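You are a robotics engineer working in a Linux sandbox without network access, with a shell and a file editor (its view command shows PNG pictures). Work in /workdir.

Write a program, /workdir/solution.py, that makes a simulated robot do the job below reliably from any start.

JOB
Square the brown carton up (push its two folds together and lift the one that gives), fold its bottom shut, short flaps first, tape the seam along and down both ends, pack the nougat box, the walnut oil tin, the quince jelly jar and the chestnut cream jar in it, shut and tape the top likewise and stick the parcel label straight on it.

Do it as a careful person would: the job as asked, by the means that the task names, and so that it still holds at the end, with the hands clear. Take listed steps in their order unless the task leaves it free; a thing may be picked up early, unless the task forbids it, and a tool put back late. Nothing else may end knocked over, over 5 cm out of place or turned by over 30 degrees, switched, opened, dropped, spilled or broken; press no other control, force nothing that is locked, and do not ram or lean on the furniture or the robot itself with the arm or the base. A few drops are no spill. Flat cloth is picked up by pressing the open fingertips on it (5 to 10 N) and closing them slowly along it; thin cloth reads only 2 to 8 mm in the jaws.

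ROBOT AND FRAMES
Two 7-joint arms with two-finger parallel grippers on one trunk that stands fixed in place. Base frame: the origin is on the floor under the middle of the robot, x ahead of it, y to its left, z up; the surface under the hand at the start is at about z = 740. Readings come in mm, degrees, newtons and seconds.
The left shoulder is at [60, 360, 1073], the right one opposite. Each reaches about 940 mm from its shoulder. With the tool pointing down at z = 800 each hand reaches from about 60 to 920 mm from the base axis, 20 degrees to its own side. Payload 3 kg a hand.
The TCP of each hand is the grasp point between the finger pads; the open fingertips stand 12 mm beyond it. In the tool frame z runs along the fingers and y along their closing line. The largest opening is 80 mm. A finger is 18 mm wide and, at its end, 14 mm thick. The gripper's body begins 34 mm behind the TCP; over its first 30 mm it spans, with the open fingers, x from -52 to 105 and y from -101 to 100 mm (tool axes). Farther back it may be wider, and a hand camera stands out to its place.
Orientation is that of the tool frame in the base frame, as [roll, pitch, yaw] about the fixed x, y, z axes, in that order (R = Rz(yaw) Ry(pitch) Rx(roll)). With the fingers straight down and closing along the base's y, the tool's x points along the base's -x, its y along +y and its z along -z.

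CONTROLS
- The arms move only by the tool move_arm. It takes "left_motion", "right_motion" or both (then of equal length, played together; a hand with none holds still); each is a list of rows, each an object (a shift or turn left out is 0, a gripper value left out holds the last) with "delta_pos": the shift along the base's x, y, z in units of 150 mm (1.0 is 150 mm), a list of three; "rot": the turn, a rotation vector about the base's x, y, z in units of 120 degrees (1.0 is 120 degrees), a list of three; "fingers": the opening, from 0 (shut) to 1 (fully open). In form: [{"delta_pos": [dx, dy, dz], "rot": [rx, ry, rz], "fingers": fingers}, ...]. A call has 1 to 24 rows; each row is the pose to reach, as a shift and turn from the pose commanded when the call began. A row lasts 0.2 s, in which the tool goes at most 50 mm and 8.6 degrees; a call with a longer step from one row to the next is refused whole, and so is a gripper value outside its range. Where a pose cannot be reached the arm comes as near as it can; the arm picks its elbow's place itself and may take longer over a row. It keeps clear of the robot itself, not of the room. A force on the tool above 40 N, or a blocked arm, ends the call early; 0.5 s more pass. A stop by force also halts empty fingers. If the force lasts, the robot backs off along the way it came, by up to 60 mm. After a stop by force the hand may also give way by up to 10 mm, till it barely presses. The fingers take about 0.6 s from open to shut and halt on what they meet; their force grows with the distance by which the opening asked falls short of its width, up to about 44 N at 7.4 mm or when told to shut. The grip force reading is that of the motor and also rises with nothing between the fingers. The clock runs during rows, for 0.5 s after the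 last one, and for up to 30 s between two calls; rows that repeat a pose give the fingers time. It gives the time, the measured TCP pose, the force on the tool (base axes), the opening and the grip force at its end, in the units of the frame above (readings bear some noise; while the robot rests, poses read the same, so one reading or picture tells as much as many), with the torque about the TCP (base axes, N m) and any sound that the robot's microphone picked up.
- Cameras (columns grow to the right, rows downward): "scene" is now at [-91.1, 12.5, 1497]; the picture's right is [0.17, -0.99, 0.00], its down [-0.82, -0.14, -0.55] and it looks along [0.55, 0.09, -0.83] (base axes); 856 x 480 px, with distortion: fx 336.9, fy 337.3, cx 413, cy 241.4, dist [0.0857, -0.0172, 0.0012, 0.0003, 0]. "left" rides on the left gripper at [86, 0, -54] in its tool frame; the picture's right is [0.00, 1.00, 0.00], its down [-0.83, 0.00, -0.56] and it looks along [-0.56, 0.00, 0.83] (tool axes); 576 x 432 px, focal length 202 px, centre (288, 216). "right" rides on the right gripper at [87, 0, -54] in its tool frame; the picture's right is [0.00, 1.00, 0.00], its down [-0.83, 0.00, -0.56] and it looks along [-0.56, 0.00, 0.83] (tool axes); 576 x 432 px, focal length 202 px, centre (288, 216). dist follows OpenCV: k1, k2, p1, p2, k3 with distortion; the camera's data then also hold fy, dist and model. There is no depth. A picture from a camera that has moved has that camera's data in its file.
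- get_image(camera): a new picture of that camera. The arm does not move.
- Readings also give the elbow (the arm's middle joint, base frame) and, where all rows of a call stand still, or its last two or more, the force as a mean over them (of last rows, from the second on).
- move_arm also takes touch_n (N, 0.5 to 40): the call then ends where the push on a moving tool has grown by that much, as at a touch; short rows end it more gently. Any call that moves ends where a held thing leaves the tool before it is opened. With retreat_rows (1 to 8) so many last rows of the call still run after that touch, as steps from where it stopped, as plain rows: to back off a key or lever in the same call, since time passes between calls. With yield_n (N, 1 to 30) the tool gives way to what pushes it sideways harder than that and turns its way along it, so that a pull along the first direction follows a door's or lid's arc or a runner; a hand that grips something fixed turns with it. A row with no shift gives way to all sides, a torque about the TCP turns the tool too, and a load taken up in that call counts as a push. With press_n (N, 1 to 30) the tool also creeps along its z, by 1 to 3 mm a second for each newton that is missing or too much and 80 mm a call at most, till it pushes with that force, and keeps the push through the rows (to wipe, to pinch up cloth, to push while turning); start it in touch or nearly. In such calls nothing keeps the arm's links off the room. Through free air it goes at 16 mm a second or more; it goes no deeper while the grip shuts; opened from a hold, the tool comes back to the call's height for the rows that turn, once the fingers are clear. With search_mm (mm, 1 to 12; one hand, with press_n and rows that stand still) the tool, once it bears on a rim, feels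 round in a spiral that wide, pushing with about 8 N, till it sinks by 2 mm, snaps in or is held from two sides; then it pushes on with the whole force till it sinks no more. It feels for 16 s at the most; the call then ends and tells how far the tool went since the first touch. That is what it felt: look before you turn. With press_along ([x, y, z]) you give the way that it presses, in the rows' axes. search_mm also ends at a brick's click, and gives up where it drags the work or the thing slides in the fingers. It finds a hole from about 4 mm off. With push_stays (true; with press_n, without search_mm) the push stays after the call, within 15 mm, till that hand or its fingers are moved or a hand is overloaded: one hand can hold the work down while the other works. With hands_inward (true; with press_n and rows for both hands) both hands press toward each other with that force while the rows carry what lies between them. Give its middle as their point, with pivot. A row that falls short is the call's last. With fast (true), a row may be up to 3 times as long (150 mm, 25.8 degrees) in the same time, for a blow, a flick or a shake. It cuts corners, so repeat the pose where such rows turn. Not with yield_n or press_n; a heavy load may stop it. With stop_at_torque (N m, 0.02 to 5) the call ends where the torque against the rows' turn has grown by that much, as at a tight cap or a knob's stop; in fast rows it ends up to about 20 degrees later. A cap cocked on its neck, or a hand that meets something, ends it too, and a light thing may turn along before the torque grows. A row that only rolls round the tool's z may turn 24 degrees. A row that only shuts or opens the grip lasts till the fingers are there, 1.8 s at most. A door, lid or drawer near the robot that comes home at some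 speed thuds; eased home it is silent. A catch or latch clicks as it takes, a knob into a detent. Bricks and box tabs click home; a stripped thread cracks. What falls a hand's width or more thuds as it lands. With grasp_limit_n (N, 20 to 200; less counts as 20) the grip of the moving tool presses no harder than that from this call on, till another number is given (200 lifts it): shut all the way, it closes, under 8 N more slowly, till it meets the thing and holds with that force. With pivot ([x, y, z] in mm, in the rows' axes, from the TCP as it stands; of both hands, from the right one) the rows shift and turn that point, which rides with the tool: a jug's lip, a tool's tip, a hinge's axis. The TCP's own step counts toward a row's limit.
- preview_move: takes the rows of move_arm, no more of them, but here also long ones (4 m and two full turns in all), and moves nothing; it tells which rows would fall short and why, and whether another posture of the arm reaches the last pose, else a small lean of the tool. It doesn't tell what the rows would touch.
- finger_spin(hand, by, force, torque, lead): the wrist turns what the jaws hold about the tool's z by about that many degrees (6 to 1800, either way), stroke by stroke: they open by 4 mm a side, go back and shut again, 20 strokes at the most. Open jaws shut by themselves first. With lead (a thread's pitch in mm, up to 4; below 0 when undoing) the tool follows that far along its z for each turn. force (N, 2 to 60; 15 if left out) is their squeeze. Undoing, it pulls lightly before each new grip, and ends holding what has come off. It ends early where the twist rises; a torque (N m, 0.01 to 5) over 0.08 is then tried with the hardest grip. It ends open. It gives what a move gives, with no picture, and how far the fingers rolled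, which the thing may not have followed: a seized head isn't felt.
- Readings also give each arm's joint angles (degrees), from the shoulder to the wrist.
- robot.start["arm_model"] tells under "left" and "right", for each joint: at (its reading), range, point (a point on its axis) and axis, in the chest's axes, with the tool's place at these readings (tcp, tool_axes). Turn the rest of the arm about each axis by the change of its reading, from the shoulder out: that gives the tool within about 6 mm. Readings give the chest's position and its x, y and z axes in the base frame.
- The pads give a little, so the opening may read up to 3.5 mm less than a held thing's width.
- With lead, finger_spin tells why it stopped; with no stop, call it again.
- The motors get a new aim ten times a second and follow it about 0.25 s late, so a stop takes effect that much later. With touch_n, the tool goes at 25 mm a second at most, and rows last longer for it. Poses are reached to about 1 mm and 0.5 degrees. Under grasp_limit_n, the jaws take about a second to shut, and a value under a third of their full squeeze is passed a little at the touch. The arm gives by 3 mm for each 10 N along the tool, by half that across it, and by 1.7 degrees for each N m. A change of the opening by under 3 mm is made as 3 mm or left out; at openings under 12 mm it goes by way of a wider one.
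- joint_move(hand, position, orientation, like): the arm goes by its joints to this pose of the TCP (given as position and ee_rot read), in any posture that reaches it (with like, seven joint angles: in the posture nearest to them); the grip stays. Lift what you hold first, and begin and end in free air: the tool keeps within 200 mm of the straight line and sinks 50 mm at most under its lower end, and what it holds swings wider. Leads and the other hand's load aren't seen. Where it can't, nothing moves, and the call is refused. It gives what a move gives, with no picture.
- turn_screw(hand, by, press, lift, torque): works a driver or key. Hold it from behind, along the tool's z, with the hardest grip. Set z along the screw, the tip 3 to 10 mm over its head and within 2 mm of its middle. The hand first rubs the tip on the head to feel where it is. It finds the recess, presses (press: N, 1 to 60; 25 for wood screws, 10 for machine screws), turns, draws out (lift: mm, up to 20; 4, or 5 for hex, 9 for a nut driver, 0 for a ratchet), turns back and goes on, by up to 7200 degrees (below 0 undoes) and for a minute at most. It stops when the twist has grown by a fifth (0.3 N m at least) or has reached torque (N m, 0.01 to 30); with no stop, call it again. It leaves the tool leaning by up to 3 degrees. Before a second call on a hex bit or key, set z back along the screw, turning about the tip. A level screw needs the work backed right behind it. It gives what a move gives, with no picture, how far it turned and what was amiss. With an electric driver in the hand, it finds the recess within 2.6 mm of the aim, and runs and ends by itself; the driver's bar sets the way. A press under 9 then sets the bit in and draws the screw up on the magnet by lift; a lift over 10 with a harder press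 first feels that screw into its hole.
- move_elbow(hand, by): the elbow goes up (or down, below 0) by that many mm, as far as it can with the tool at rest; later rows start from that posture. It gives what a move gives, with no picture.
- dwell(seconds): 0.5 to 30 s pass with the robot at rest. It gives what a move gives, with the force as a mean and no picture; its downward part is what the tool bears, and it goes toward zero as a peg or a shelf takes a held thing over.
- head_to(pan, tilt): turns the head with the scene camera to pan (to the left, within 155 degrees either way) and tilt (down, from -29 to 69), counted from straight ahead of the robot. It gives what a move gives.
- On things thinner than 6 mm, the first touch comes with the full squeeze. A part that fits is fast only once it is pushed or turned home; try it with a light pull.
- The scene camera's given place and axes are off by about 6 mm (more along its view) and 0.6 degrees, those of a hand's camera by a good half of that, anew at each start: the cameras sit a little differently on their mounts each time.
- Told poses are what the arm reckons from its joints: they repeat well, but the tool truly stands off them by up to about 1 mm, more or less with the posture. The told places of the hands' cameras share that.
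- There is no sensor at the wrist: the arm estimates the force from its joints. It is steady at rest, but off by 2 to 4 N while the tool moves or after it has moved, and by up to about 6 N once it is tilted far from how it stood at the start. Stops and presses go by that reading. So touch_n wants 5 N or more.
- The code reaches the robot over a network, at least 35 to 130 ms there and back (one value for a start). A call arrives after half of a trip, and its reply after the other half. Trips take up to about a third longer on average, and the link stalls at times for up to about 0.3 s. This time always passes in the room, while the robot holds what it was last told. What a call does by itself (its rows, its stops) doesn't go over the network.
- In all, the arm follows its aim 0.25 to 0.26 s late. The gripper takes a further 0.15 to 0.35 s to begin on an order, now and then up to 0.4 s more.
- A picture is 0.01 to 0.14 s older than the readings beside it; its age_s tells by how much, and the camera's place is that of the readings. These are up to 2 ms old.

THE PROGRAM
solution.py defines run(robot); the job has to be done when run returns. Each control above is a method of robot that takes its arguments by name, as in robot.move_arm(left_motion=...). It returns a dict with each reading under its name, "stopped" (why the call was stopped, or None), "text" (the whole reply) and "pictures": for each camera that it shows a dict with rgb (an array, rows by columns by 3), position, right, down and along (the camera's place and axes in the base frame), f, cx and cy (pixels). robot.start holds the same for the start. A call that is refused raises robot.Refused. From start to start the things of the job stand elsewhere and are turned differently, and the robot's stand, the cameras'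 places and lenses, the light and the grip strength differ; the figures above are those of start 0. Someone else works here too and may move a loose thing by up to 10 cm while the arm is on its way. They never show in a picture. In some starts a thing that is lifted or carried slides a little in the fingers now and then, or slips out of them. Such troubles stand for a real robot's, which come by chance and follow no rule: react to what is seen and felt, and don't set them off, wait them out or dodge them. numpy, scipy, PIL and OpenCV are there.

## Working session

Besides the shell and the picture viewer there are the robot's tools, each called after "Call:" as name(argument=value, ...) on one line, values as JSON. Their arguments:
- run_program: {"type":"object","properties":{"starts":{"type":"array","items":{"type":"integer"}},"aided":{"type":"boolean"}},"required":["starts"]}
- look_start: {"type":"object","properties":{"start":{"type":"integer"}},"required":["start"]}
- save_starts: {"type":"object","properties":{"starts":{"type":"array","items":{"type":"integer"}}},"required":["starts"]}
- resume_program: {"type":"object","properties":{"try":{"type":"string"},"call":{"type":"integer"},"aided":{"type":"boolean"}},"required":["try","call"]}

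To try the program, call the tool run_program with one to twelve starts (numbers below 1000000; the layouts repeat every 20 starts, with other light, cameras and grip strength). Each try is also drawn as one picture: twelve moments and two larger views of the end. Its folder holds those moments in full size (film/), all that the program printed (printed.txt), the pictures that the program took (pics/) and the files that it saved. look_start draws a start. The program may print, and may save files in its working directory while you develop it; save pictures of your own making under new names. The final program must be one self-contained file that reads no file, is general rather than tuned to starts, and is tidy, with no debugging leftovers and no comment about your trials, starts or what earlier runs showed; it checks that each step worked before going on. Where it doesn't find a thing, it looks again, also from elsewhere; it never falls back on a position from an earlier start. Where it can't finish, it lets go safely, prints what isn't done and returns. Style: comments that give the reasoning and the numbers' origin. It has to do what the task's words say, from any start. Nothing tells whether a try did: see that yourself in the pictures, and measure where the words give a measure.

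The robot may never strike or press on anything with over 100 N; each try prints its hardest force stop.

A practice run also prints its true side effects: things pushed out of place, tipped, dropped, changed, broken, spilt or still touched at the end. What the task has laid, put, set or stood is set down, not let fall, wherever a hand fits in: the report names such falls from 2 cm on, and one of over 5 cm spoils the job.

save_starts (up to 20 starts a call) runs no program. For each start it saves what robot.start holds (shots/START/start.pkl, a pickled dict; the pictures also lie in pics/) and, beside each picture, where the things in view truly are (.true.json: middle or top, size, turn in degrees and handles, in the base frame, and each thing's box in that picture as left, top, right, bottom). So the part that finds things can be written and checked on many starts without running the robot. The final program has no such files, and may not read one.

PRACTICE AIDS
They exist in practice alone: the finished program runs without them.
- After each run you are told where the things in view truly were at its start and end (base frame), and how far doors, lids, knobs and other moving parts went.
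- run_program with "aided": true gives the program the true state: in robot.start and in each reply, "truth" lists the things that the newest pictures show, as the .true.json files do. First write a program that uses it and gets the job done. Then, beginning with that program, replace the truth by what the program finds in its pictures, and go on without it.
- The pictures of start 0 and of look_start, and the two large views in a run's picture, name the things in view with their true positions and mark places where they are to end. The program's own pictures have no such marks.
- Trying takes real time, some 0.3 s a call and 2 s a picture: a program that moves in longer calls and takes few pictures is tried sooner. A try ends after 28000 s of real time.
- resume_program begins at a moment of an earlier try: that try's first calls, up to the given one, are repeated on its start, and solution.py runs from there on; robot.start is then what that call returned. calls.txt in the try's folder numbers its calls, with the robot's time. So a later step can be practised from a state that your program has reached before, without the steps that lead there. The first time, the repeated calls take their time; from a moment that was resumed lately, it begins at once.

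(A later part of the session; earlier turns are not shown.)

View /workdir/v/b.png

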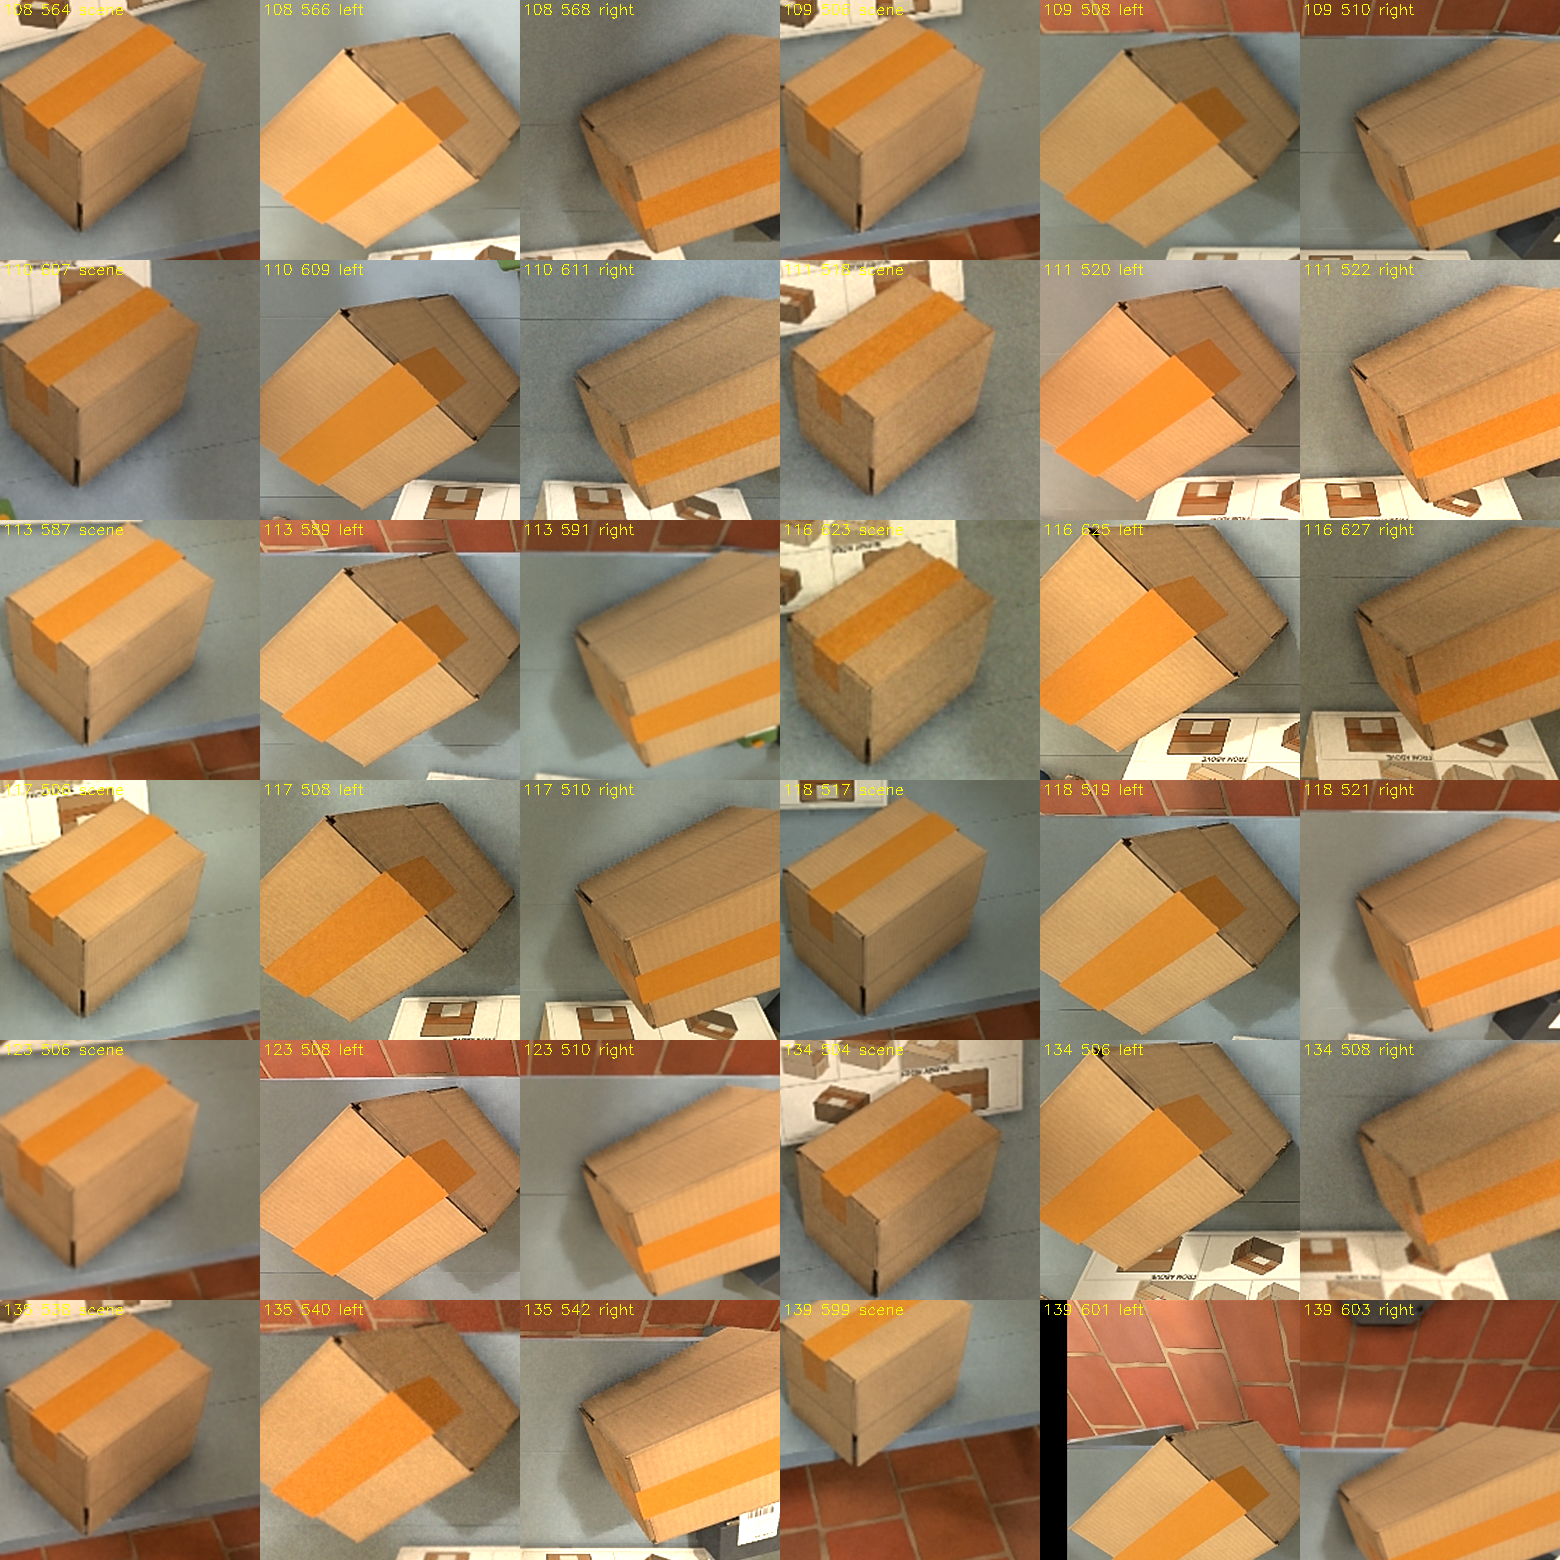

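View /workdir/v/a.png

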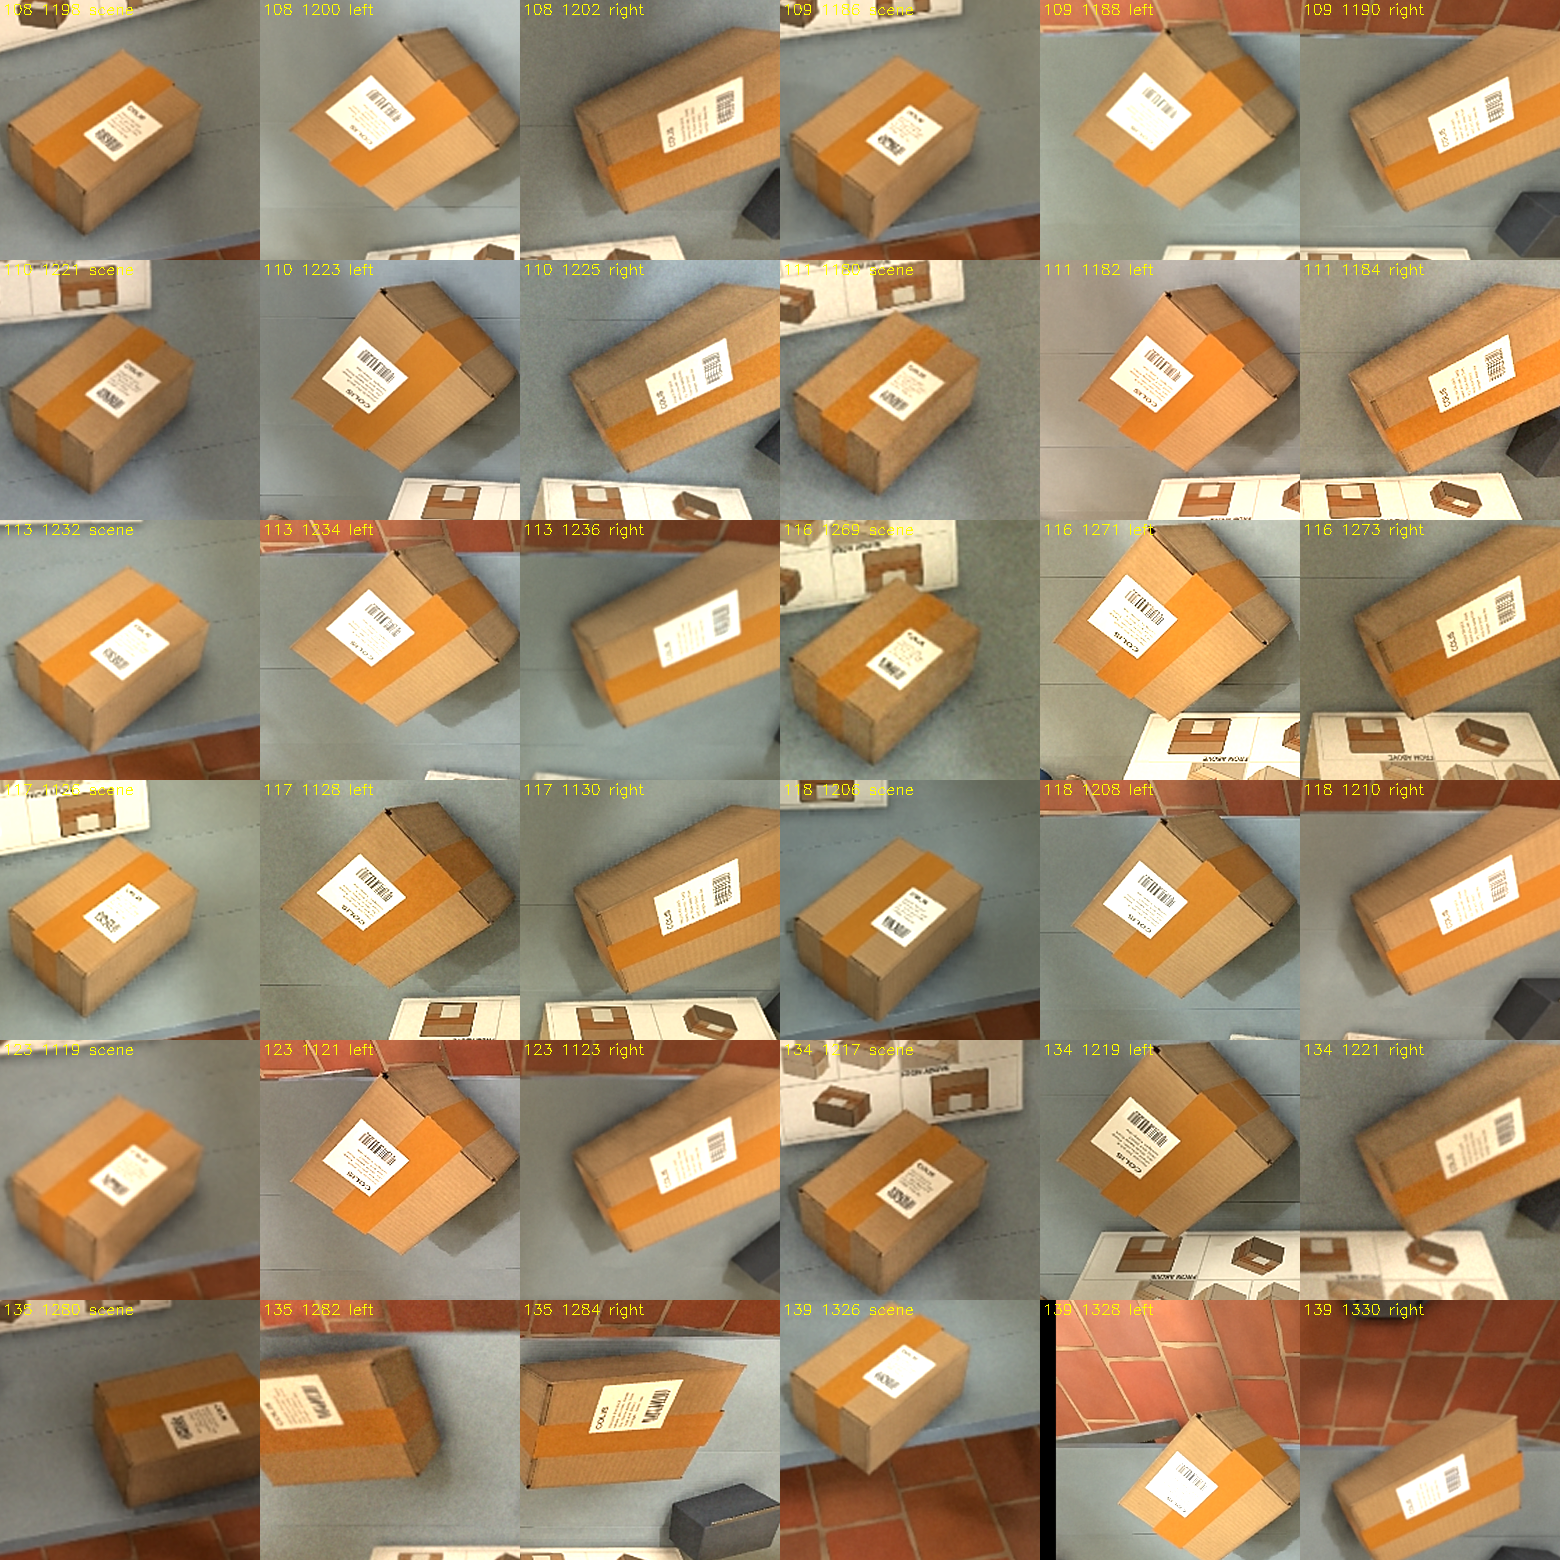

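Call:
run_program(starts=[120,121,122,124,125,126,127,132,150,153,155,159])

```text
start 120: the program ran to its end; ended at 2275 s after 1231 calls; force stops 0; side effects: none; picture: runs/113_start120/film.png
truly, at the start (base frame, mm): brown carton middle [420.0, -57.0, 742.0], turned -92.0 degrees; nougat box middle [260.0, 105.0, 757.0], turned -107.0 degrees; brown carton inside top [376.0, -56.0, 818.0], turned -92.0 degrees; walnut oil tin middle [510.0, 254.0, 773.0], turned -23.0 degrees; quince jelly jar middle [346.0, 102.0, 771.0], turned 167.0 degrees; chestnut cream jar middle [334.0, 205.0, 771.0], turned 157.0 degrees; parcel label middle [468.0, 135.0, 815.0], turned -79.0 degrees; label feeder middle [506.0, 142.0, 777.0], turned -79.0 degrees; leaflet middle [712.0, -142.0, 873.0], turned -91.0 degrees; brown carton back top flap middle [504.0, -210.0, 751.0], turned to 0.0 degrees (shut 90.0, open 0.0); brown carton front top flap middle [509.0, -60.0, 742.0], turned to 0.0 degrees (shut 90.0, open 0.0); brown carton back wall middle [416.0, -207.0, 751.0], turned to 178.0 degrees (shut 90.0, open 0.0); brown carton left top flap middle [506.0, -25.0, 748.0], turned to 0.0 degrees (shut 90.0, open 0.0); brown carton left wall middle [421.0, -22.0, 748.0], turned to 2.0 degrees (shut 90.0, open 0.0); red tape gun middle [402.0, -414.0, 769.0], turned 13.0 degrees; brown carton left bottom flap middle [337.0, -20.0, 748.0], turned to 0.0 degrees (shut 90.0, open 0.0)
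truly, at the end (base frame, mm): brown carton middle [499.0, -142.0, 792.0], turned -55.0 degrees; parcel label middle [405.0, -204.0, 845.0], turned -146.0 degrees; red tape gun middle [401.0, -414.0, 769.0], turned 13.0 degrees
truly, parts that move: brown carton back top flap turns from 90 (shut) to 0 (open) degrees: 0 at the start, -96.1 to 90 on the way, 89.9 at the end; brown carton front top flap turns from 90 (shut) to 0 (open) degrees: 0 at the start, -91.8 to 90 on the way, 89.9 at the end; brown carton back wall turns from 90 (shut) to 0 (open) degrees: 178 at the start, 47.6 to 178 on the way, 90.2 at the end; brown carton left top flap turns from 90 (shut) to 0 (open) degrees: 0 at the start, -16.4 to 110.6 on the way, 89.7 at the end; brown carton left wall turns from 90 (shut) to 0 (open) degrees: 2 at the start, 2 to 132.4 on the way, 89.8 at the end; brown carton left bottom flap turns from 90 (shut) to 0 (open) degrees: 0 at the start, 0 to 109.8 on the way, 89.7 at the end; brown carton back bottom flap turns from 90 (shut) to 0 (open) degrees: 0 at the start, -1.9 to 90 on the way, 90 at the end; brown carton right wall turns from 90 (shut) to 0 (open) degrees: 2 at the start, 2 to 132.4 on the way, 89.8 at the end
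While working with the tape gun: the tape gun does not sit in the hand as it should
While working with the tape gun: stopped in row 23 (right hand): the held thing left the tool; the commanded pose is now the measured one

start 121: the program ran to its end; ended at 2207 s after 1194 calls; force stops 0; side effects: none; picture: runs/113_start121/film.png
truly, at the start (base frame, mm): brown carton middle [409.0, -202.0, 742.0], turned -98.0 degrees; nougat box middle [369.0, 122.0, 757.0], turned 90.0 degrees; brown carton inside top [365.0, -196.0, 818.0], turned -98.0 degrees; walnut oil tin middle [412.0, -15.0, 773.0], turned 83.0 degrees; quince jelly jar middle [268.0, 227.0, 771.0], turned 79.0 degrees; chestnut cream jar middle [279.0, 25.0, 771.0], turned -78.0 degrees; parcel label middle [446.0, 129.0, 815.0], turned -78.0 degrees; leaflet middle [663.0, -262.0, 873.0], turned -104.0 degrees; brown carton back top flap middle [477.0, -363.0, 751.0], turned to 0.0 degrees (shut 90.0, open 0.0); brown carton back wall middle [389.0, -351.0, 751.0], turned to 178.0 degrees (shut 90.0, open 0.0); label feeder middle [484.0, 137.0, 777.0], turned -78.0 degrees; brown carton front top flap middle [497.0, -215.0, 742.0], turned to 0.0 degrees (shut 90.0, open 0.0); red tape gun middle [401.0, -617.0, 769.0], turned 13.0 degrees; brown carton left top flap middle [498.0, -179.0, 748.0], turned to 0.0 degrees (shut 90.0, open 0.0); brown carton back bottom flap middle [301.0, -338.0, 751.0], turned to 0.0 degrees (shut 90.0, open 0.0); brown carton left wall middle [414.0, -168.0, 748.0], turned to 2.0 degrees (shut 90.0, open 0.0)
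truly, at the end (base frame, mm): brown carton middle [419.0, -73.0, 792.0], turned -55.0 degrees; parcel label middle [326.0, -138.0, 845.0], turned -146.0 degrees; red tape gun middle [401.0, -617.0, 769.0], turned 13.0 degrees
truly, parts that move: brown carton back top flap turns from 90 (shut) to 0 (open) degrees: 0 at the start, -98.4 to 90.1 on the way, 90 at the end; brown carton back wall turns from 90 (shut) to 0 (open) degrees: 178 at the start, 47.5 to 178 on the way, 90.3 at the end; brown carton front top flap turns from 90 (shut) to 0 (open) degrees: 0 at the start, -92.9 to 90.1 on the way, 89.9 at the end; brown carton left top flap turns from 90 (shut) to 0 (open) degrees: 0 at the start, -17.6 to 110.1 on the way, 89.7 at the end; brown carton back bottom flap turns from 90 (shut) to 0 (open) degrees: 0 at the start, -0.4 to 90.3 on the way, 90 at the end; brown carton left wall turns from 90 (shut) to 0 (open) degrees: 2 at the start, 2 to 132.5 on the way, 89.7 at the end; brown carton right wall turns from 90 (shut) to 0 (open) degrees: 2 at the start, 2 to 132.5 on the way, 89.7 at the end; brown carton front bottom flap turns from 90 (shut) to 0 (open) degrees: 0 at the start, -2.7 to 90.3 on the way, 90 at the end

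start 122: the program ran to its end; ended at 2147 s after 1108 calls; force stops 0; side effects: none; picture: runs/113_start122/film.png
truly, at the start (base frame, mm): nougat box middle [454.0, 354.0, 757.0], turned 41.0 degrees; brown carton inside top [341.0, -136.0, 818.0], turned -69.0 degrees; walnut oil tin middle [437.0, 119.0, 773.0], turned 15.0 degrees; quince jelly jar middle [351.0, 124.0, 771.0], turned 138.0 degrees; chestnut cream jar middle [348.0, 247.0, 771.0], turned -177.0 degrees; parcel label middle [564.0, 139.0, 815.0], turned -75.0 degrees; brown carton front top flap middle [465.0, -88.0, 742.0], turned to 0.0 degrees (shut 90.0, open 0.0); brown carton back top flap middle [519.0, -228.0, 751.0], turned to 0.0 degrees (shut 90.0, open 0.0); brown carton left top flap middle [449.0, -57.0, 748.0], turned to 0.0 degrees (shut 90.0, open 0.0); label feeder middle [601.0, 149.0, 777.0], turned -75.0 degrees; brown carton back wall middle [436.0, -260.0, 751.0], turned to 178.0 degrees (shut 90.0, open 0.0); brown carton left wall middle [370.0, -87.0, 748.0], turned to 2.0 degrees (shut 90.0, open 0.0); brown carton front bottom flap middle [300.0, -152.0, 742.0], turned to 0.0 degrees (shut 90.0, open 0.0); brown carton left bottom flap middle [291.0, -118.0, 748.0], turned to 0.0 degrees (shut 90.0, open 0.0); brown carton back bottom flap middle [353.0, -292.0, 751.0], turned to 0.0 degrees (shut 90.0, open 0.0); leaflet middle [814.0, -179.0, 873.0], turned -87.0 degrees
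truly, at the end (base frame, mm): brown carton middle [535.0, -141.0, 792.0], turned -55.0 degrees; parcel label middle [441.0, -203.0, 845.0], turned -146.0 degrees; red tape gun middle [476.0, -437.0, 769.0], turned 15.0 degrees
truly, parts that move: brown carton front top flap turns from 90 (shut) to 0 (open) degrees: 0 at the start, -92.2 to 90.2 on the way, 89.9 at the end; brown carton back top flap turns from 90 (shut) to 0 (open) degrees: 0 at the start, -95.4 to 90 on the way, 90 at the end; brown carton left top flap turns from 90 (shut) to 0 (open) degrees: 0 at the start, -16.4 to 109.8 on the way, 89.7 at the end; brown carton back wall turns from 90 (shut) to 0 (open) degrees: 178 at the start, 48 to 178 on the way, 90.3 at the end; brown carton left wall turns from 90 (shut) to 0 (open) degrees: 2 at the start, 2 to 132 on the way, 89.7 at the end; brown carton front bottom flap turns from 90 (shut) to 0 (open) degrees: 0 at the start, -1.5 to 90 on the way, 90 at the end; brown carton left bottom flap turns from 90 (shut) to 0 (open) degrees: 0 at the start, -0.1 to 109.9 on the way, 89.7 at the end; brown carton back bottom flap turns from 90 (shut) to 0 (open) degrees: 0 at the start, -2.3 to 90 on the way, 90 at the end

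start 124: the program ran to its end; ended at 2143 s after 1166 calls; force stops 0; side effects: none; picture: runs/113_start124/film.png
truly, at the start (base frame, mm): brown carton middle [385.0, -75.0, 742.0], turned -90.0 degrees; nougat box middle [411.0, 174.0, 757.0], turned -61.0 degrees; brown carton inside top [340.0, -75.0, 818.0], turned -90.0 degrees; walnut oil tin middle [371.0, 79.0, 773.0], turned -101.0 degrees; quince jelly jar middle [264.0, 184.0, 771.0], turned 156.0 degrees; chestnut cream jar middle [355.0, 313.0, 771.0], turned -39.0 degrees; parcel label middle [493.0, 160.0, 815.0], turned -90.0 degrees; leaflet middle [734.0, -150.0, 873.0], turned -90.0 degrees; label feeder middle [531.0, 160.0, 777.0], turned -90.0 degrees; brown carton front top flap middle [474.0, -75.0, 742.0], turned to 0.0 degrees (shut 90.0, open 0.0); brown carton left top flap middle [470.0, -40.0, 748.0], turned to 0.0 degrees (shut 90.0, open 0.0); brown carton back top flap middle [474.0, -225.0, 751.0], turned to 0.0 degrees (shut 90.0, open 0.0); brown carton left wall middle [385.0, -40.0, 748.0], turned to 2.0 degrees (shut 90.0, open 0.0); brown carton back wall middle [385.0, -225.0, 751.0], turned to 178.0 degrees (shut 90.0, open 0.0)
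truly, at the end (base frame, mm): brown carton middle [518.0, -141.0, 792.0], turned -55.0 degrees; parcel label middle [423.0, -203.0, 845.0], turned -145.0 degrees; red tape gun middle [414.0, -475.0, 769.0], turned 10.0 degrees
truly, parts that move: brown carton front top flap turns from 90 (shut) to 0 (open) degrees: 0 at the start, -92.2 to 90.1 on the way, 89.9 at the end; brown carton left top flap turns from 90 (shut) to 0 (open) degrees: 0 at the start, -16.2 to 110.1 on the way, 89.7 at the end; brown carton back top flap turns from 90 (shut) to 0 (open) degrees: 0 at the start, -96.9 to 90.1 on the way, 90 at the end; brown carton left wall turns from 90 (shut) to 0 (open) degrees: 2 at the start, 2 to 132.2 on the way, 89.8 at the end; brown carton back wall turns from 90 (shut) to 0 (open) degrees: 178 at the start, 47.8 to 178 on the way, 90.2 at the end; brown carton back bottom flap turns from 90 (shut) to 0 (open) degrees: 0 at the start, -0.4 to 90 on the way, 90 at the end; brown carton right wall turns from 90 (shut) to 0 (open) degrees: 2 at the start, 2 to 132.2 on the way, 89.8 at the end; brown carton front bottom flap turns from 90 (shut) to 0 (open) degrees: 0 at the start, -2.1 to 90.1 on the way, 90 at the end
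While working with the tape gun: the tape gun is not where it seemed to be

start 125: the program ran to its end; ended at 2412 s after 1314 calls; force stops 0; side effects: none; picture: runs/113_start125/film.png
truly, at the start (base frame, mm): nougat box middle [380.0, 33.0, 757.0], turned 178.0 degrees; brown carton inside top [345.0, -246.0, 818.0], turned -78.0 degrees; walnut oil tin middle [429.0, -63.0, 773.0], turned 1.0 degrees; quince jelly jar middle [284.0, 11.0, 771.0], turned -72.0 degrees; chestnut cream jar middle [342.0, 148.0, 771.0], turned 40.0 degrees; parcel label middle [542.0, 18.0, 815.0], turned -68.0 degrees; label feeder middle [577.0, 32.0, 777.0], turned -68.0 degrees; leaflet middle [717.0, -340.0, 873.0], turned -93.0 degrees; brown carton back top flap middle [506.0, -365.0, 751.0], turned to 0.0 degrees (shut 90.0, open 0.0); brown carton back wall middle [420.0, -383.0, 751.0], turned to 178.0 degrees (shut 90.0, open 0.0); brown carton front top flap middle [475.0, -218.0, 742.0], turned to 0.0 degrees (shut 90.0, open 0.0); red tape gun middle [427.0, -587.0, 769.0], turned 25.0 degrees; brown carton left top flap middle [464.0, -184.0, 748.0], turned to 0.0 degrees (shut 90.0, open 0.0); brown carton back bottom flap middle [333.0, -401.0, 751.0], turned to 0.0 degrees (shut 90.0, open 0.0); brown carton left wall middle [381.0, -202.0, 748.0], turned to 2.0 degrees (shut 90.0, open 0.0); brown carton front bottom flap middle [302.0, -255.0, 742.0], turned to 0.0 degrees (shut 90.0, open 0.0)
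truly, at the end (base frame, mm): brown carton middle [576.0, -137.0, 792.0], turned -67.0 degrees; walnut oil tin middle [415.0, -20.0, 773.0], turned 173.0 degrees; parcel label middle [542.0, 18.0, 815.0], turned -68.0 degrees; red tape gun middle [431.0, -585.0, 769.0], turned 25.0 degrees
truly, parts that move: brown carton back top flap turns from 90 (shut) to 0 (open) degrees: 0 at the start, -98 to 90 on the way, 89.9 at the end; brown carton back wall turns from 90 (shut) to 0 (open) degrees: 178 at the start, 47.9 to 178 on the way, 90.2 at the end; brown carton front top flap turns from 90 (shut) to 0 (open) degrees: 0 at the start, -91.7 to 90 on the way, 89.9 at the end; brown carton left top flap turns from 90 (shut) to 0 (open) degrees: 0 at the start, -20.6 to 109.1 on the way, 89.7 at the end; brown carton back bottom flap turns from 90 (shut) to 0 (open) degrees: 0 at the start, -1.8 to 90 on the way, 90 at the end; brown carton left wall turns from 90 (shut) to 0 (open) degrees: 2 at the start, 2 to 132.1 on the way, 89.8 at the end; brown carton front bottom flap turns from 90 (shut) to 0 (open) degrees: 0 at the start, -1.1 to 90 on the way, 90 at the end; brown carton left bottom flap turns from 90 (shut) to 0 (open) degrees: 0 at the start, 0 to 106 on the way, 89.7 at the end
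While trying to pack the walnut oil tin: the walnut oil tin has slipped from the fingers
While trying to pack the chestnut cream jar: the chestnut cream jar has slipped from the fingers
While working with the tape gun: neither arm finds a way
While working with the tape gun: neither arm finds a way
While working with the tape gun: neither arm finds a way
While working with the tape gun: neither arm finds a way
While working with the tape gun: neither arm finds a way
While working with the tape gun: neither arm finds a way
Stopped: could not tape the seam. Not done: tape the top; stick the label on.

start 126: the program ran to its end; ended at 2080 s after 1136 calls; force stops 0; side effects: none; picture: runs/113_start126/film.png
truly, at the start (base frame, mm): brown carton middle [485.0, -125.0, 742.0], turned -90.0 degrees; nougat box middle [549.0, 222.0, 757.0], turned -14.0 degrees; brown carton inside top [440.0, -125.0, 818.0], turned -90.0 degrees; walnut oil tin middle [487.0, 105.0, 773.0], turned -118.0 degrees; quince jelly jar middle [373.0, 29.0, 771.0], turned -16.0 degrees; chestnut cream jar middle [436.0, 193.0, 771.0], turned 61.0 degrees; parcel label middle [593.0, 110.0, 815.0], turned -90.0 degrees; label feeder middle [631.0, 110.0, 777.0], turned -90.0 degrees; brown carton back top flap middle [574.0, -275.0, 751.0], turned to 0.0 degrees (shut 90.0, open 0.0); brown carton back wall middle [485.0, -275.0, 751.0], turned to 178.0 degrees (shut 90.0, open 0.0); brown carton front top flap middle [574.0, -125.0, 742.0], turned to 0.0 degrees (shut 90.0, open 0.0); brown carton back bottom flap middle [396.0, -275.0, 751.0], turned to 0.0 degrees (shut 90.0, open 0.0); brown carton left top flap middle [570.0, -90.0, 748.0], turned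 to 0.0 degrees (shut 90.0, open 0.0); leaflet middle [834.0, -200.0, 873.0], turned -90.0 degrees; brown carton left wall middle [485.0, -90.0, 748.0], turned to 2.0 degrees (shut 90.0, open 0.0); brown carton front bottom flap middle [396.0, -125.0, 742.0], turned to 0.0 degrees (shut 90.0, open 0.0)
truly, at the end (base frame, mm): brown carton middle [539.0, -142.0, 792.0], turned -55.0 degrees; parcel label middle [444.0, -203.0, 845.0], turned -145.0 degrees; red tape gun middle [515.0, -525.0, 769.0], turned 10.0 degrees
truly, parts that move: brown carton back top flap turns from 90 (shut) to 0 (open) degrees: 0 at the start, -96.3 to 90.1 on the way, 90 at the end; brown carton back wall turns from 90 (shut) to 0 (open) degrees: 178 at the start, 47.8 to 178 on the way, 90.2 at the end; brown carton front top flap turns from 90 (shut) to 0 (open) degrees: 0 at the start, -92.1 to 90 on the way, 89.9 at the end; brown carton back bottom flap turns from 90 (shut) to 0 (open) degrees: 0 at the start, -1.6 to 89.9 on the way, 89.9 at the end; brown carton left top flap turns from 90 (shut) to 0 (open) degrees: 0 at the start, -15.8 to 109.8 on the way, 89.7 at the end; brown carton left wall turns from 90 (shut) to 0 (open) degrees: 2 at the start, 2 to 132.2 on the way, 89.8 at the end; brown carton front bottom flap turns from 90 (shut) to 0 (open) degrees: 0 at the start, -1.5 to 90.1 on the way, 90 at the end; brown carton left bottom flap turns from 90 (shut) to 0 (open) degrees: 0 at the start, 0 to 109.8 on the way, 89.7 at the end

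start 127: the program ran to its end; ended at 2192 s after 1164 calls; force stops 0; side effects: none; picture: runs/113_start127/film.png
truly, at the start (base frame, mm): brown carton middle [421.0, -110.0, 742.0], turned -64.0 degrees; nougat box middle [330.0, 257.0, 757.0], turned 119.0 degrees; brown carton inside top [381.0, -130.0, 818.0], turned -64.0 degrees; walnut oil tin middle [427.0, 104.0, 773.0], turned -80.0 degrees; quince jelly jar middle [328.0, 80.0, 771.0], turned 30.0 degrees; chestnut cream jar middle [431.0, 268.0, 771.0], turned 85.0 degrees; parcel label middle [550.0, 133.0, 815.0], turned -82.0 degrees; brown carton back top flap middle [567.0, -207.0, 751.0], turned to 0.0 degrees (shut 90.0, open 0.0); label feeder middle [587.0, 139.0, 777.0], turned -82.0 degrees; brown carton back wall middle [487.0, -245.0, 751.0], turned to 178.0 degrees (shut 90.0, open 0.0); brown carton front top flap middle [501.0, -72.0, 742.0], turned to 0.0 degrees (shut 90.0, open 0.0); leaflet middle [792.0, -160.0, 873.0], turned -83.0 degrees; brown carton left top flap middle [483.0, -42.0, 748.0], turned to 0.0 degrees (shut 90.0, open 0.0); brown carton back bottom flap middle [407.0, -284.0, 751.0], turned to 0.0 degrees (shut 90.0, open 0.0); brown carton left wall middle [406.0, -79.0, 748.0], turned to 2.0 degrees (shut 90.0, open 0.0); brown carton front bottom flap middle [341.0, -149.0, 742.0], turned to 0.0 degrees (shut 90.0, open 0.0)
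truly, at the end (base frame, mm): brown carton middle [527.0, -144.0, 792.0], turned -56.0 degrees; parcel label middle [436.0, -208.0, 845.0], turned -146.0 degrees; red tape gun middle [490.0, -511.0, 769.0], turned 33.0 degrees
truly, parts that move: brown carton back top flap turns from 90 (shut) to 0 (open) degrees: 0 at the start, -94.4 to 89.9 on the way, 89.9 at the end; brown carton back wall turns from 90 (shut) to 0 (open) degrees: 178 at the start, 48.2 to 178 on the way, 90.3 at the end; brown carton front top flap turns from 90 (shut) to 0 (open) degrees: 0 at the start, -92.8 to 90 on the way, 89.8 at the end; brown carton left top flap turns from 90 (shut) to 0 (open) degrees: 0 at the start, -17.2 to 109.9 on the way, 89.7 at the end; brown carton back bottom flap turns from 90 (shut) to 0 (open) degrees: 0 at the start, -4.8 to 90.1 on the way, 90 at the end; brown carton left wall turns from 90 (shut) to 0 (open) degrees: 2 at the start, 2 to 131.8 on the way, 89.7 at the end; brown carton front bottom flap turns from 90 (shut) to 0 (open) degrees: 0 at the start, -1.6 to 90.2 on the way, 90 at the end; brown carton left bottom flap turns from 90 (shut) to 0 (open) degrees: 0 at the start, 0 to 108.3 on the way, 89.7 at the end
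While working with the tape gun: stopped in row 6 (right hand): the held thing left the tool; the commanded pose is now the measured one

start 132: the program ran to its end; ended at 2384 s after 1271 calls; force stops 0; side effects: none; picture: runs/113_start132/film.png
truly, at the start (base frame, mm): brown carton middle [356.0, -67.0, 742.0], turned -91.0 degrees; nougat box middle [301.0, 184.0, 757.0], turned 35.0 degrees; brown carton inside top [312.0, -66.0, 818.0], turned -91.0 degrees; walnut oil tin middle [491.0, 358.0, 773.0], turned 97.0 degrees; quince jelly jar middle [284.0, 272.0, 771.0], turned -173.0 degrees; chestnut cream jar middle [343.0, 407.0, 771.0], turned -53.0 degrees; parcel label middle [393.0, 175.0, 815.0], turned -95.0 degrees; leaflet middle [806.0, 18.0, 873.0], turned -94.0 degrees; label feeder middle [431.0, 171.0, 777.0], turned -95.0 degrees; brown carton front top flap middle [445.0, -68.0, 742.0], turned to 0.0 degrees (shut 90.0, open 0.0); brown carton back top flap middle [444.0, -218.0, 751.0], turned to 0.0 degrees (shut 90.0, open 0.0); brown carton left top flap middle [442.0, -33.0, 748.0], turned to 0.0 degrees (shut 90.0, open 0.0); brown carton left wall middle [357.0, -32.0, 748.0], turned to 2.0 degrees (shut 90.0, open 0.0); brown carton back wall middle [355.0, -217.0, 751.0], turned to 178.0 degrees (shut 90.0, open 0.0); red tape gun middle [443.0, -457.0, 769.0], turned 15.0 degrees
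truly, at the end (base frame, mm): brown carton middle [537.0, -143.0, 792.0], turned -56.0 degrees; parcel label middle [442.0, -203.0, 845.0], turned -147.0 degrees; red tape gun middle [442.0, -457.0, 769.0], turned 15.0 degrees
truly, parts that move: brown carton front top flap turns from 90 (shut) to 0 (open) degrees: 0 at the start, -92 to 90 on the way, 89.8 at the end; brown carton back top flap turns from 90 (shut) to 0 (open) degrees: 0 at the start, -95.7 to 90 on the way, 89.9 at the end; brown carton left top flap turns from 90 (shut) to 0 (open) degrees: 0 at the start, -16 to 110.2 on the way, 89.7 at the end; brown carton left wall turns from 90 (shut) to 0 (open) degrees: 2 at the start, 2 to 132.3 on the way, 89.7 at the end; brown carton back wall turns from 90 (shut) to 0 (open) degrees: 178 at the start, 47.7 to 178 on the way, 90.3 at the end; brown carton right top flap turns from 90 (shut) to 0 (open) degrees: -0 at the start, -0.3 to 109.6 on the way, 89.7 at the end; brown carton right wall turns from 90 (shut) to 0 (open) degrees: 2 at the start, 2 to 132.3 on the way, 89.7 at the end; brown carton right bottom flap turns from 90 (shut) to 0 (open) degrees: -0 at the start, -0 to 109.7 on the way, 89.7 at the end
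While trying to pack the walnut oil tin: the walnut oil tin has slipped from the fingers
While working with the tape gun: stopped in row 12 (right hand): the held thing left the tool; the commanded pose is now the measured one

start 150: the program ran to its end; ended at 2340 s after 1274 calls; force stops 0; side effects: none; picture: runs/113_start150/film.png
truly, at the start (base frame, mm): brown carton middle [440.0, -174.0, 742.0], turned -81.0 degrees; nougat box middle [280.0, 222.0, 757.0], turned -166.0 degrees; brown carton inside top [396.0, -181.0, 818.0], turned -81.0 degrees; walnut oil tin middle [450.0, -11.0, 773.0], turned -171.0 degrees; quince jelly jar middle [378.0, 68.0, 771.0], turned 121.0 degrees; chestnut cream jar middle [289.0, 86.0, 771.0], turned 14.0 degrees; parcel label middle [536.0, 139.0, 815.0], turned -101.0 degrees; label feeder middle [573.0, 132.0, 777.0], turned -101.0 degrees; brown carton back top flap middle [551.0, -308.0, 751.0], turned to 0.0 degrees (shut 90.0, open 0.0); brown carton back wall middle [464.0, -322.0, 751.0], turned to 178.0 degrees (shut 90.0, open 0.0); brown carton front top flap middle [528.0, -160.0, 742.0], turned to 0.0 degrees (shut 90.0, open 0.0); brown carton left top flap middle [519.0, -126.0, 748.0], turned to 0.0 degrees (shut 90.0, open 0.0); brown carton left wall middle [435.0, -139.0, 748.0], turned to 2.0 degrees (shut 90.0, open 0.0); brown carton back bottom flap middle [376.0, -336.0, 751.0], turned to 0.0 degrees (shut 90.0, open 0.0); brown carton front bottom flap middle [353.0, -188.0, 742.0], turned to 0.0 degrees (shut 90.0, open 0.0); brown carton left bottom flap middle [351.0, -153.0, 748.0], turned to 0.0 degrees (shut 90.0, open 0.0)
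truly, at the end (base frame, mm): brown carton middle [537.0, -140.0, 792.0], turned -55.0 degrees; parcel label middle [442.0, -201.0, 845.0], turned -145.0 degrees; red tape gun middle [411.0, -543.0, 769.0], turned 11.0 degrees
truly, parts that move: brown carton back top flap turns from 90 (shut) to 0 (open) degrees: 0 at the start, -97 to 90 on the way, 90 at the end; brown carton back wall turns from 90 (shut) to 0 (open) degrees: 178 at the start, 47.9 to 178 on the way, 90.3 at the end; brown carton front top flap turns from 90 (shut) to 0 (open) degrees: 0 at the start, -92.5 to 90.1 on the way, 89.9 at the end; brown carton left top flap turns from 90 (shut) to 0 (open) degrees: 0 at the start, -16.4 to 110.5 on the way, 89.7 at the end; brown carton left wall turns from 90 (shut) to 0 (open) degrees: 2 at the start, 2 to 132.1 on the way, 89.7 at the end; brown carton back bottom flap turns from 90 (shut) to 0 (open) degrees: 0 at the start, -0.4 to 90.1 on the way, 90 at the end; brown carton front bottom flap turns from 90 (shut) to 0 (open) degrees: 0 at the start, -2 to 90.1 on the way, 90 at the end; brown carton left bottom flap turns from 90 (shut) to 0 (open) degrees: 0 at the start, -0.1 to 105.3 on the way, 89.7 at the end
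While working with the tape gun: stopped in row 5 (right hand): the held thing left the tool; the commanded pose is now the measured one
While working with the tape gun: stopped in row 5 (right hand): the held thing left the tool; the commanded pose is now the measured one
While working with the tape gun: stopped in row 18 (right hand): the held thing left the tool; the commanded pose is now the measured one

start 153: the program ran to its end; ended at 2941 s after 1634 calls; force stops 4, the hardest at 55 N; side effects: none; picture: runs/113_start153/film.png
truly, at the start (base frame, mm): brown carton middle [505.0, -144.0, 742.0], turned -99.0 degrees; nougat box middle [505.0, 42.0, 757.0], turned -88.0 degrees; brown carton inside top [461.0, -137.0, 818.0], turned -99.0 degrees; walnut oil tin middle [653.0, 49.0, 773.0], turned -62.0 degrees; quince jelly jar middle [424.0, 49.0, 771.0], turned -25.0 degrees; chestnut cream jar middle [472.0, 179.0, 771.0], turned -13.0 degrees; parcel label middle [598.0, 186.0, 815.0], turned -77.0 degrees; label feeder middle [635.0, 194.0, 777.0], turned -77.0 degrees; brown carton back top flap middle [569.0, -306.0, 751.0], turned to 0.0 degrees (shut 90.0, open 0.0); brown carton back wall middle [481.0, -292.0, 751.0], turned to 178.0 degrees (shut 90.0, open 0.0); brown carton front top flap middle [592.0, -158.0, 742.0], turned to 0.0 degrees (shut 90.0, open 0.0); brown carton back bottom flap middle [393.0, -278.0, 751.0], turned to 0.0 degrees (shut 90.0, open 0.0); brown carton left top flap middle [594.0, -122.0, 748.0], turned to 0.0 degrees (shut 90.0, open 0.0); brown carton left wall middle [510.0, -109.0, 748.0], turned to 2.0 degrees (shut 90.0, open 0.0); brown carton front bottom flap middle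 [417.0, -130.0, 742.0], turned to 0.0 degrees (shut 90.0, open 0.0); red tape gun middle [555.0, -548.0, 769.0], turned 18.0 degrees
truly, at the end (base frame, mm): brown carton middle [503.0, -141.0, 792.0], turned -55.0 degrees; parcel label middle [408.0, -203.0, 845.0], turned -144.0 degrees; red tape gun middle [556.0, -546.0, 769.0], turned 18.0 degrees
truly, parts that move: brown carton back top flap turns from 90 (shut) to 0 (open) degrees: 0 at the start, -94.6 to 90.1 on the way, 90 at the end; brown carton back wall turns from 90 (shut) to 0 (open) degrees: 178 at the start, 47.7 to 178 on the way, 90.2 at the end; brown carton front top flap turns from 90 (shut) to 0 (open) degrees: 0 at the start, -91.1 to 90.2 on the way, 90 at the end; brown carton back bottom flap turns from 90 (shut) to 0 (open) degrees: 0 at the start, -3.3 to 90.3 on the way, 90 at the end; brown carton left top flap turns from 90 (shut) to 0 (open) degrees: 0 at the start, -28.9 to 110.4 on the way, 89.7 at the end; brown carton left wall turns from 90 (shut) to 0 (open) degrees: 2 at the start, 2 to 132.3 on the way, 89.8 at the end; brown carton front bottom flap turns from 90 (shut) to 0 (open) degrees: 0 at the start, -1.3 to 90.3 on the way, 90 at the end; brown carton left bottom flap turns from 90 (shut) to 0 (open) degrees: 0 at the start, 0 to 109.6 on the way, 89.7 at the end
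While working with the tape gun: stopped in row 16 (right hand): the held thing left the tool; the commanded pose is now the measured one
While working with the tape gun: stopped in row 10 (right hand): the held thing left the tool; the commanded pose is now the measured one
While working with the tape gun: the tape gun does not sit in the hand as it should
While trying to bend the long flaps: stopped in row 14 (right hand): the force on the tool passed its limit at 52 N (the readings are from after the stop); the commanded pose is now the measured one
While trying to bend the long flaps: stopped in row 22 (right hand): the force on the tool passed its limit at 48 N (the readings are from after the stop); the commanded pose is now the measured one
While trying to bend the long flaps: stopped in row 21 (right hand): the force on the tool passed its limit at 55 N (the readings are from after the stop); the commanded pose is now the measured one
While trying to bend the long flaps: stopped in row 4 (right hand): the force on the tool passed its limit at 47 N (the readings are from after the stop); the commanded pose is now the measured one

start 155: the program ran to its end; ended at 2319 s after 1226 calls; force stops 0; side effects: none; picture: runs/113_start155/film.png
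truly, at the start (base frame, mm): brown carton middle [488.0, -181.0, 742.0], turned -96.0 degrees; nougat box middle [538.0, 51.0, 757.0], turned -99.0 degrees; brown carton inside top [444.0, -176.0, 818.0], turned -96.0 degrees; walnut oil tin middle [598.0, 160.0, 773.0], turned -86.0 degrees; quince jelly jar middle [450.0, 1.0, 771.0], turned -47.0 degrees; chestnut cream jar middle [445.0, 171.0, 771.0], turned 69.0 degrees; parcel label middle [646.0, 21.0, 815.0], turned -65.0 degrees; brown carton left wall middle [492.0, -146.0, 748.0], turned to 2.0 degrees (shut 90.0, open 0.0); brown carton back wall middle [472.0, -330.0, 751.0], turned to 178.0 degrees (shut 90.0, open 0.0); brown carton front top flap middle [577.0, -190.0, 742.0], turned to 0.0 degrees (shut 90.0, open 0.0); brown carton left top flap middle [577.0, -155.0, 748.0], turned to 0.0 degrees (shut 90.0, open 0.0); brown carton back top flap middle [561.0, -339.0, 751.0], turned to 0.0 degrees (shut 90.0, open 0.0); brown carton front bottom flap middle [400.0, -171.0, 742.0], turned to 0.0 degrees (shut 90.0, open 0.0); brown carton left bottom flap middle [408.0, -137.0, 748.0], turned to 0.0 degrees (shut 90.0, open 0.0); brown carton back bottom flap middle [384.0, -320.0, 751.0], turned to 0.0 degrees (shut 90.0, open 0.0); label feeder middle [680.0, 37.0, 777.0], turned -65.0 degrees
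truly, at the end (base frame, mm): parcel label middle [400.0, -301.0, 845.0], turned -174.0 degrees; brown carton right top flap middle [443.0, -369.0, 839.0], turned to 89.7 degrees (shut 90.0, open 0.0); brown carton right wall middle [447.0, -407.0, 792.0], turned to 89.7 degrees (shut 90.0, open 0.0); red tape gun middle [594.0, -614.0, 769.0], turned -8.0 degrees; brown carton back top flap middle [399.0, -299.0, 843.0], turned to 89.9 degrees (shut 90.0, open 0.0); brown carton front top flap middle [476.0, -292.0, 843.0], turned to 89.8 degrees (shut 90.0, open 0.0)
truly, parts that move: brown carton left wall turns from 90 (shut) to 0 (open) degrees: 2 at the start, 2 to 132.5 on the way, 89.7 at the end; brown carton back wall turns from 90 (shut) to 0 (open) degrees: 178 at the start, 47.5 to 178 on the way, 90.3 at the end; brown carton front top flap turns from 90 (shut) to 0 (open) degrees: 0 at the start, -94.6 to 90 on the way, 89.8 at the end; brown carton left top flap turns from 90 (shut) to 0 (open) degrees: 0 at the start, -15.6 to 110.2 on the way, 89.7 at the end; brown carton back top flap turns from 90 (shut) to 0 (open) degrees: 0 at the start, -98.8 to 90 on the way, 89.9 at the end; brown carton front bottom flap turns from 90 (shut) to 0 (open) degrees: 0 at the start, -2.6 to 90 on the way, 90 at the end; brown carton left bottom flap turns from 90 (shut) to 0 (open) degrees: 0 at the start, 0 to 110.7 on the way, 89.7 at the end; brown carton back bottom flap turns from 90 (shut) to 0 (open) degrees: 0 at the start, -0.6 to 90.1 on the way, 90 at the end

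start 159: the program ran to its end; ended at 2570 s after 1348 calls; force stops 0; side effects: none; picture: runs/113_start159/film.png
truly, at the start (base frame, mm): brown carton middle [682.0, -180.0, 742.0], turned -85.0 degrees; nougat box middle [628.0, 192.0, 757.0], turned -124.0 degrees; brown carton inside top [638.0, -184.0, 818.0], turned -85.0 degrees; walnut oil tin middle [710.0, -11.0, 773.0], turned 135.0 degrees; quince jelly jar middle [561.0, 6.0, 771.0], turned -175.0 degrees; chestnut cream jar middle [623.0, 78.0, 771.0], turned 85.0 degrees; parcel label middle [737.0, 149.0, 815.0], turned -97.0 degrees; brown carton back bottom flap middle [607.0, -337.0, 751.0], turned to 0.0 degrees (shut 90.0, open 0.0); brown carton right bottom flap middle [614.0, -372.0, 744.0], turned to -0.0 degrees (shut 90.0, open 0.0); brown carton front bottom flap middle [594.0, -188.0, 742.0], turned to 0.0 degrees (shut 90.0, open 0.0); brown carton left bottom flap middle [594.0, -152.0, 748.0], turned to 0.0 degrees (shut 90.0, open 0.0); brown carton back wall middle [696.0, -329.0, 751.0], turned to 178.0 degrees (shut 90.0, open 0.0); brown carton left wall middle [679.0, -145.0, 748.0], turned to 2.0 degrees (shut 90.0, open 0.0); label feeder middle [774.0, 144.0, 777.0], turned -97.0 degrees; brown carton back top flap middle [784.0, -321.0, 751.0], turned to 0.0 degrees (shut 90.0, open 0.0); brown carton front top flap middle [771.0, -172.0, 742.0], turned to 0.0 degrees (shut 90.0, open 0.0)
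truly, at the end (base frame, mm): brown carton middle [643.0, -141.0, 792.0], turned -55.0 degrees; parcel label middle [551.0, -205.0, 845.0], turned -145.0 degrees
truly, parts that move: brown carton back bottom flap turns from 90 (shut) to 0 (open) degrees: 0 at the start, -0.4 to 90 on the way, 90 at the end; brown carton right bottom flap turns from 90 (shut) to 0 (open) degrees: -0 at the start, -0 to 105.2 on the way, 89.7 at the end; brown carton front bottom flap turns from 90 (shut) to 0 (open) degrees: 0 at the start, -0.7 to 90.1 on the way, 90 at the end; brown carton left bottom flap turns from 90 (shut) to 0 (open) degrees: 0 at the start, 0 to 104.3 on the way, 89.7 at the end; brown carton back wall turns from 90 (shut) to 0 (open) degrees: 178 at the start, 48.2 to 178 on the way, 90.3 at the end; brown carton left wall turns from 90 (shut) to 0 (open) degrees: 2 at the start, 2 to 131.8 on the way, 89.7 at the end; brown carton back top flap turns from 90 (shut) to 0 (open) degrees: 0 at the start, -97.3 to 89.9 on the way, 89.9 at the end; brown carton front top flap turns from 90 (shut) to 0 (open) degrees: 0 at the start, -93.3 to 90 on the way, 89.8 at the end
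While working with the tape gun: stopped in row 3 (right hand): the held thing left the tool; the commanded pose is now the measured one
```

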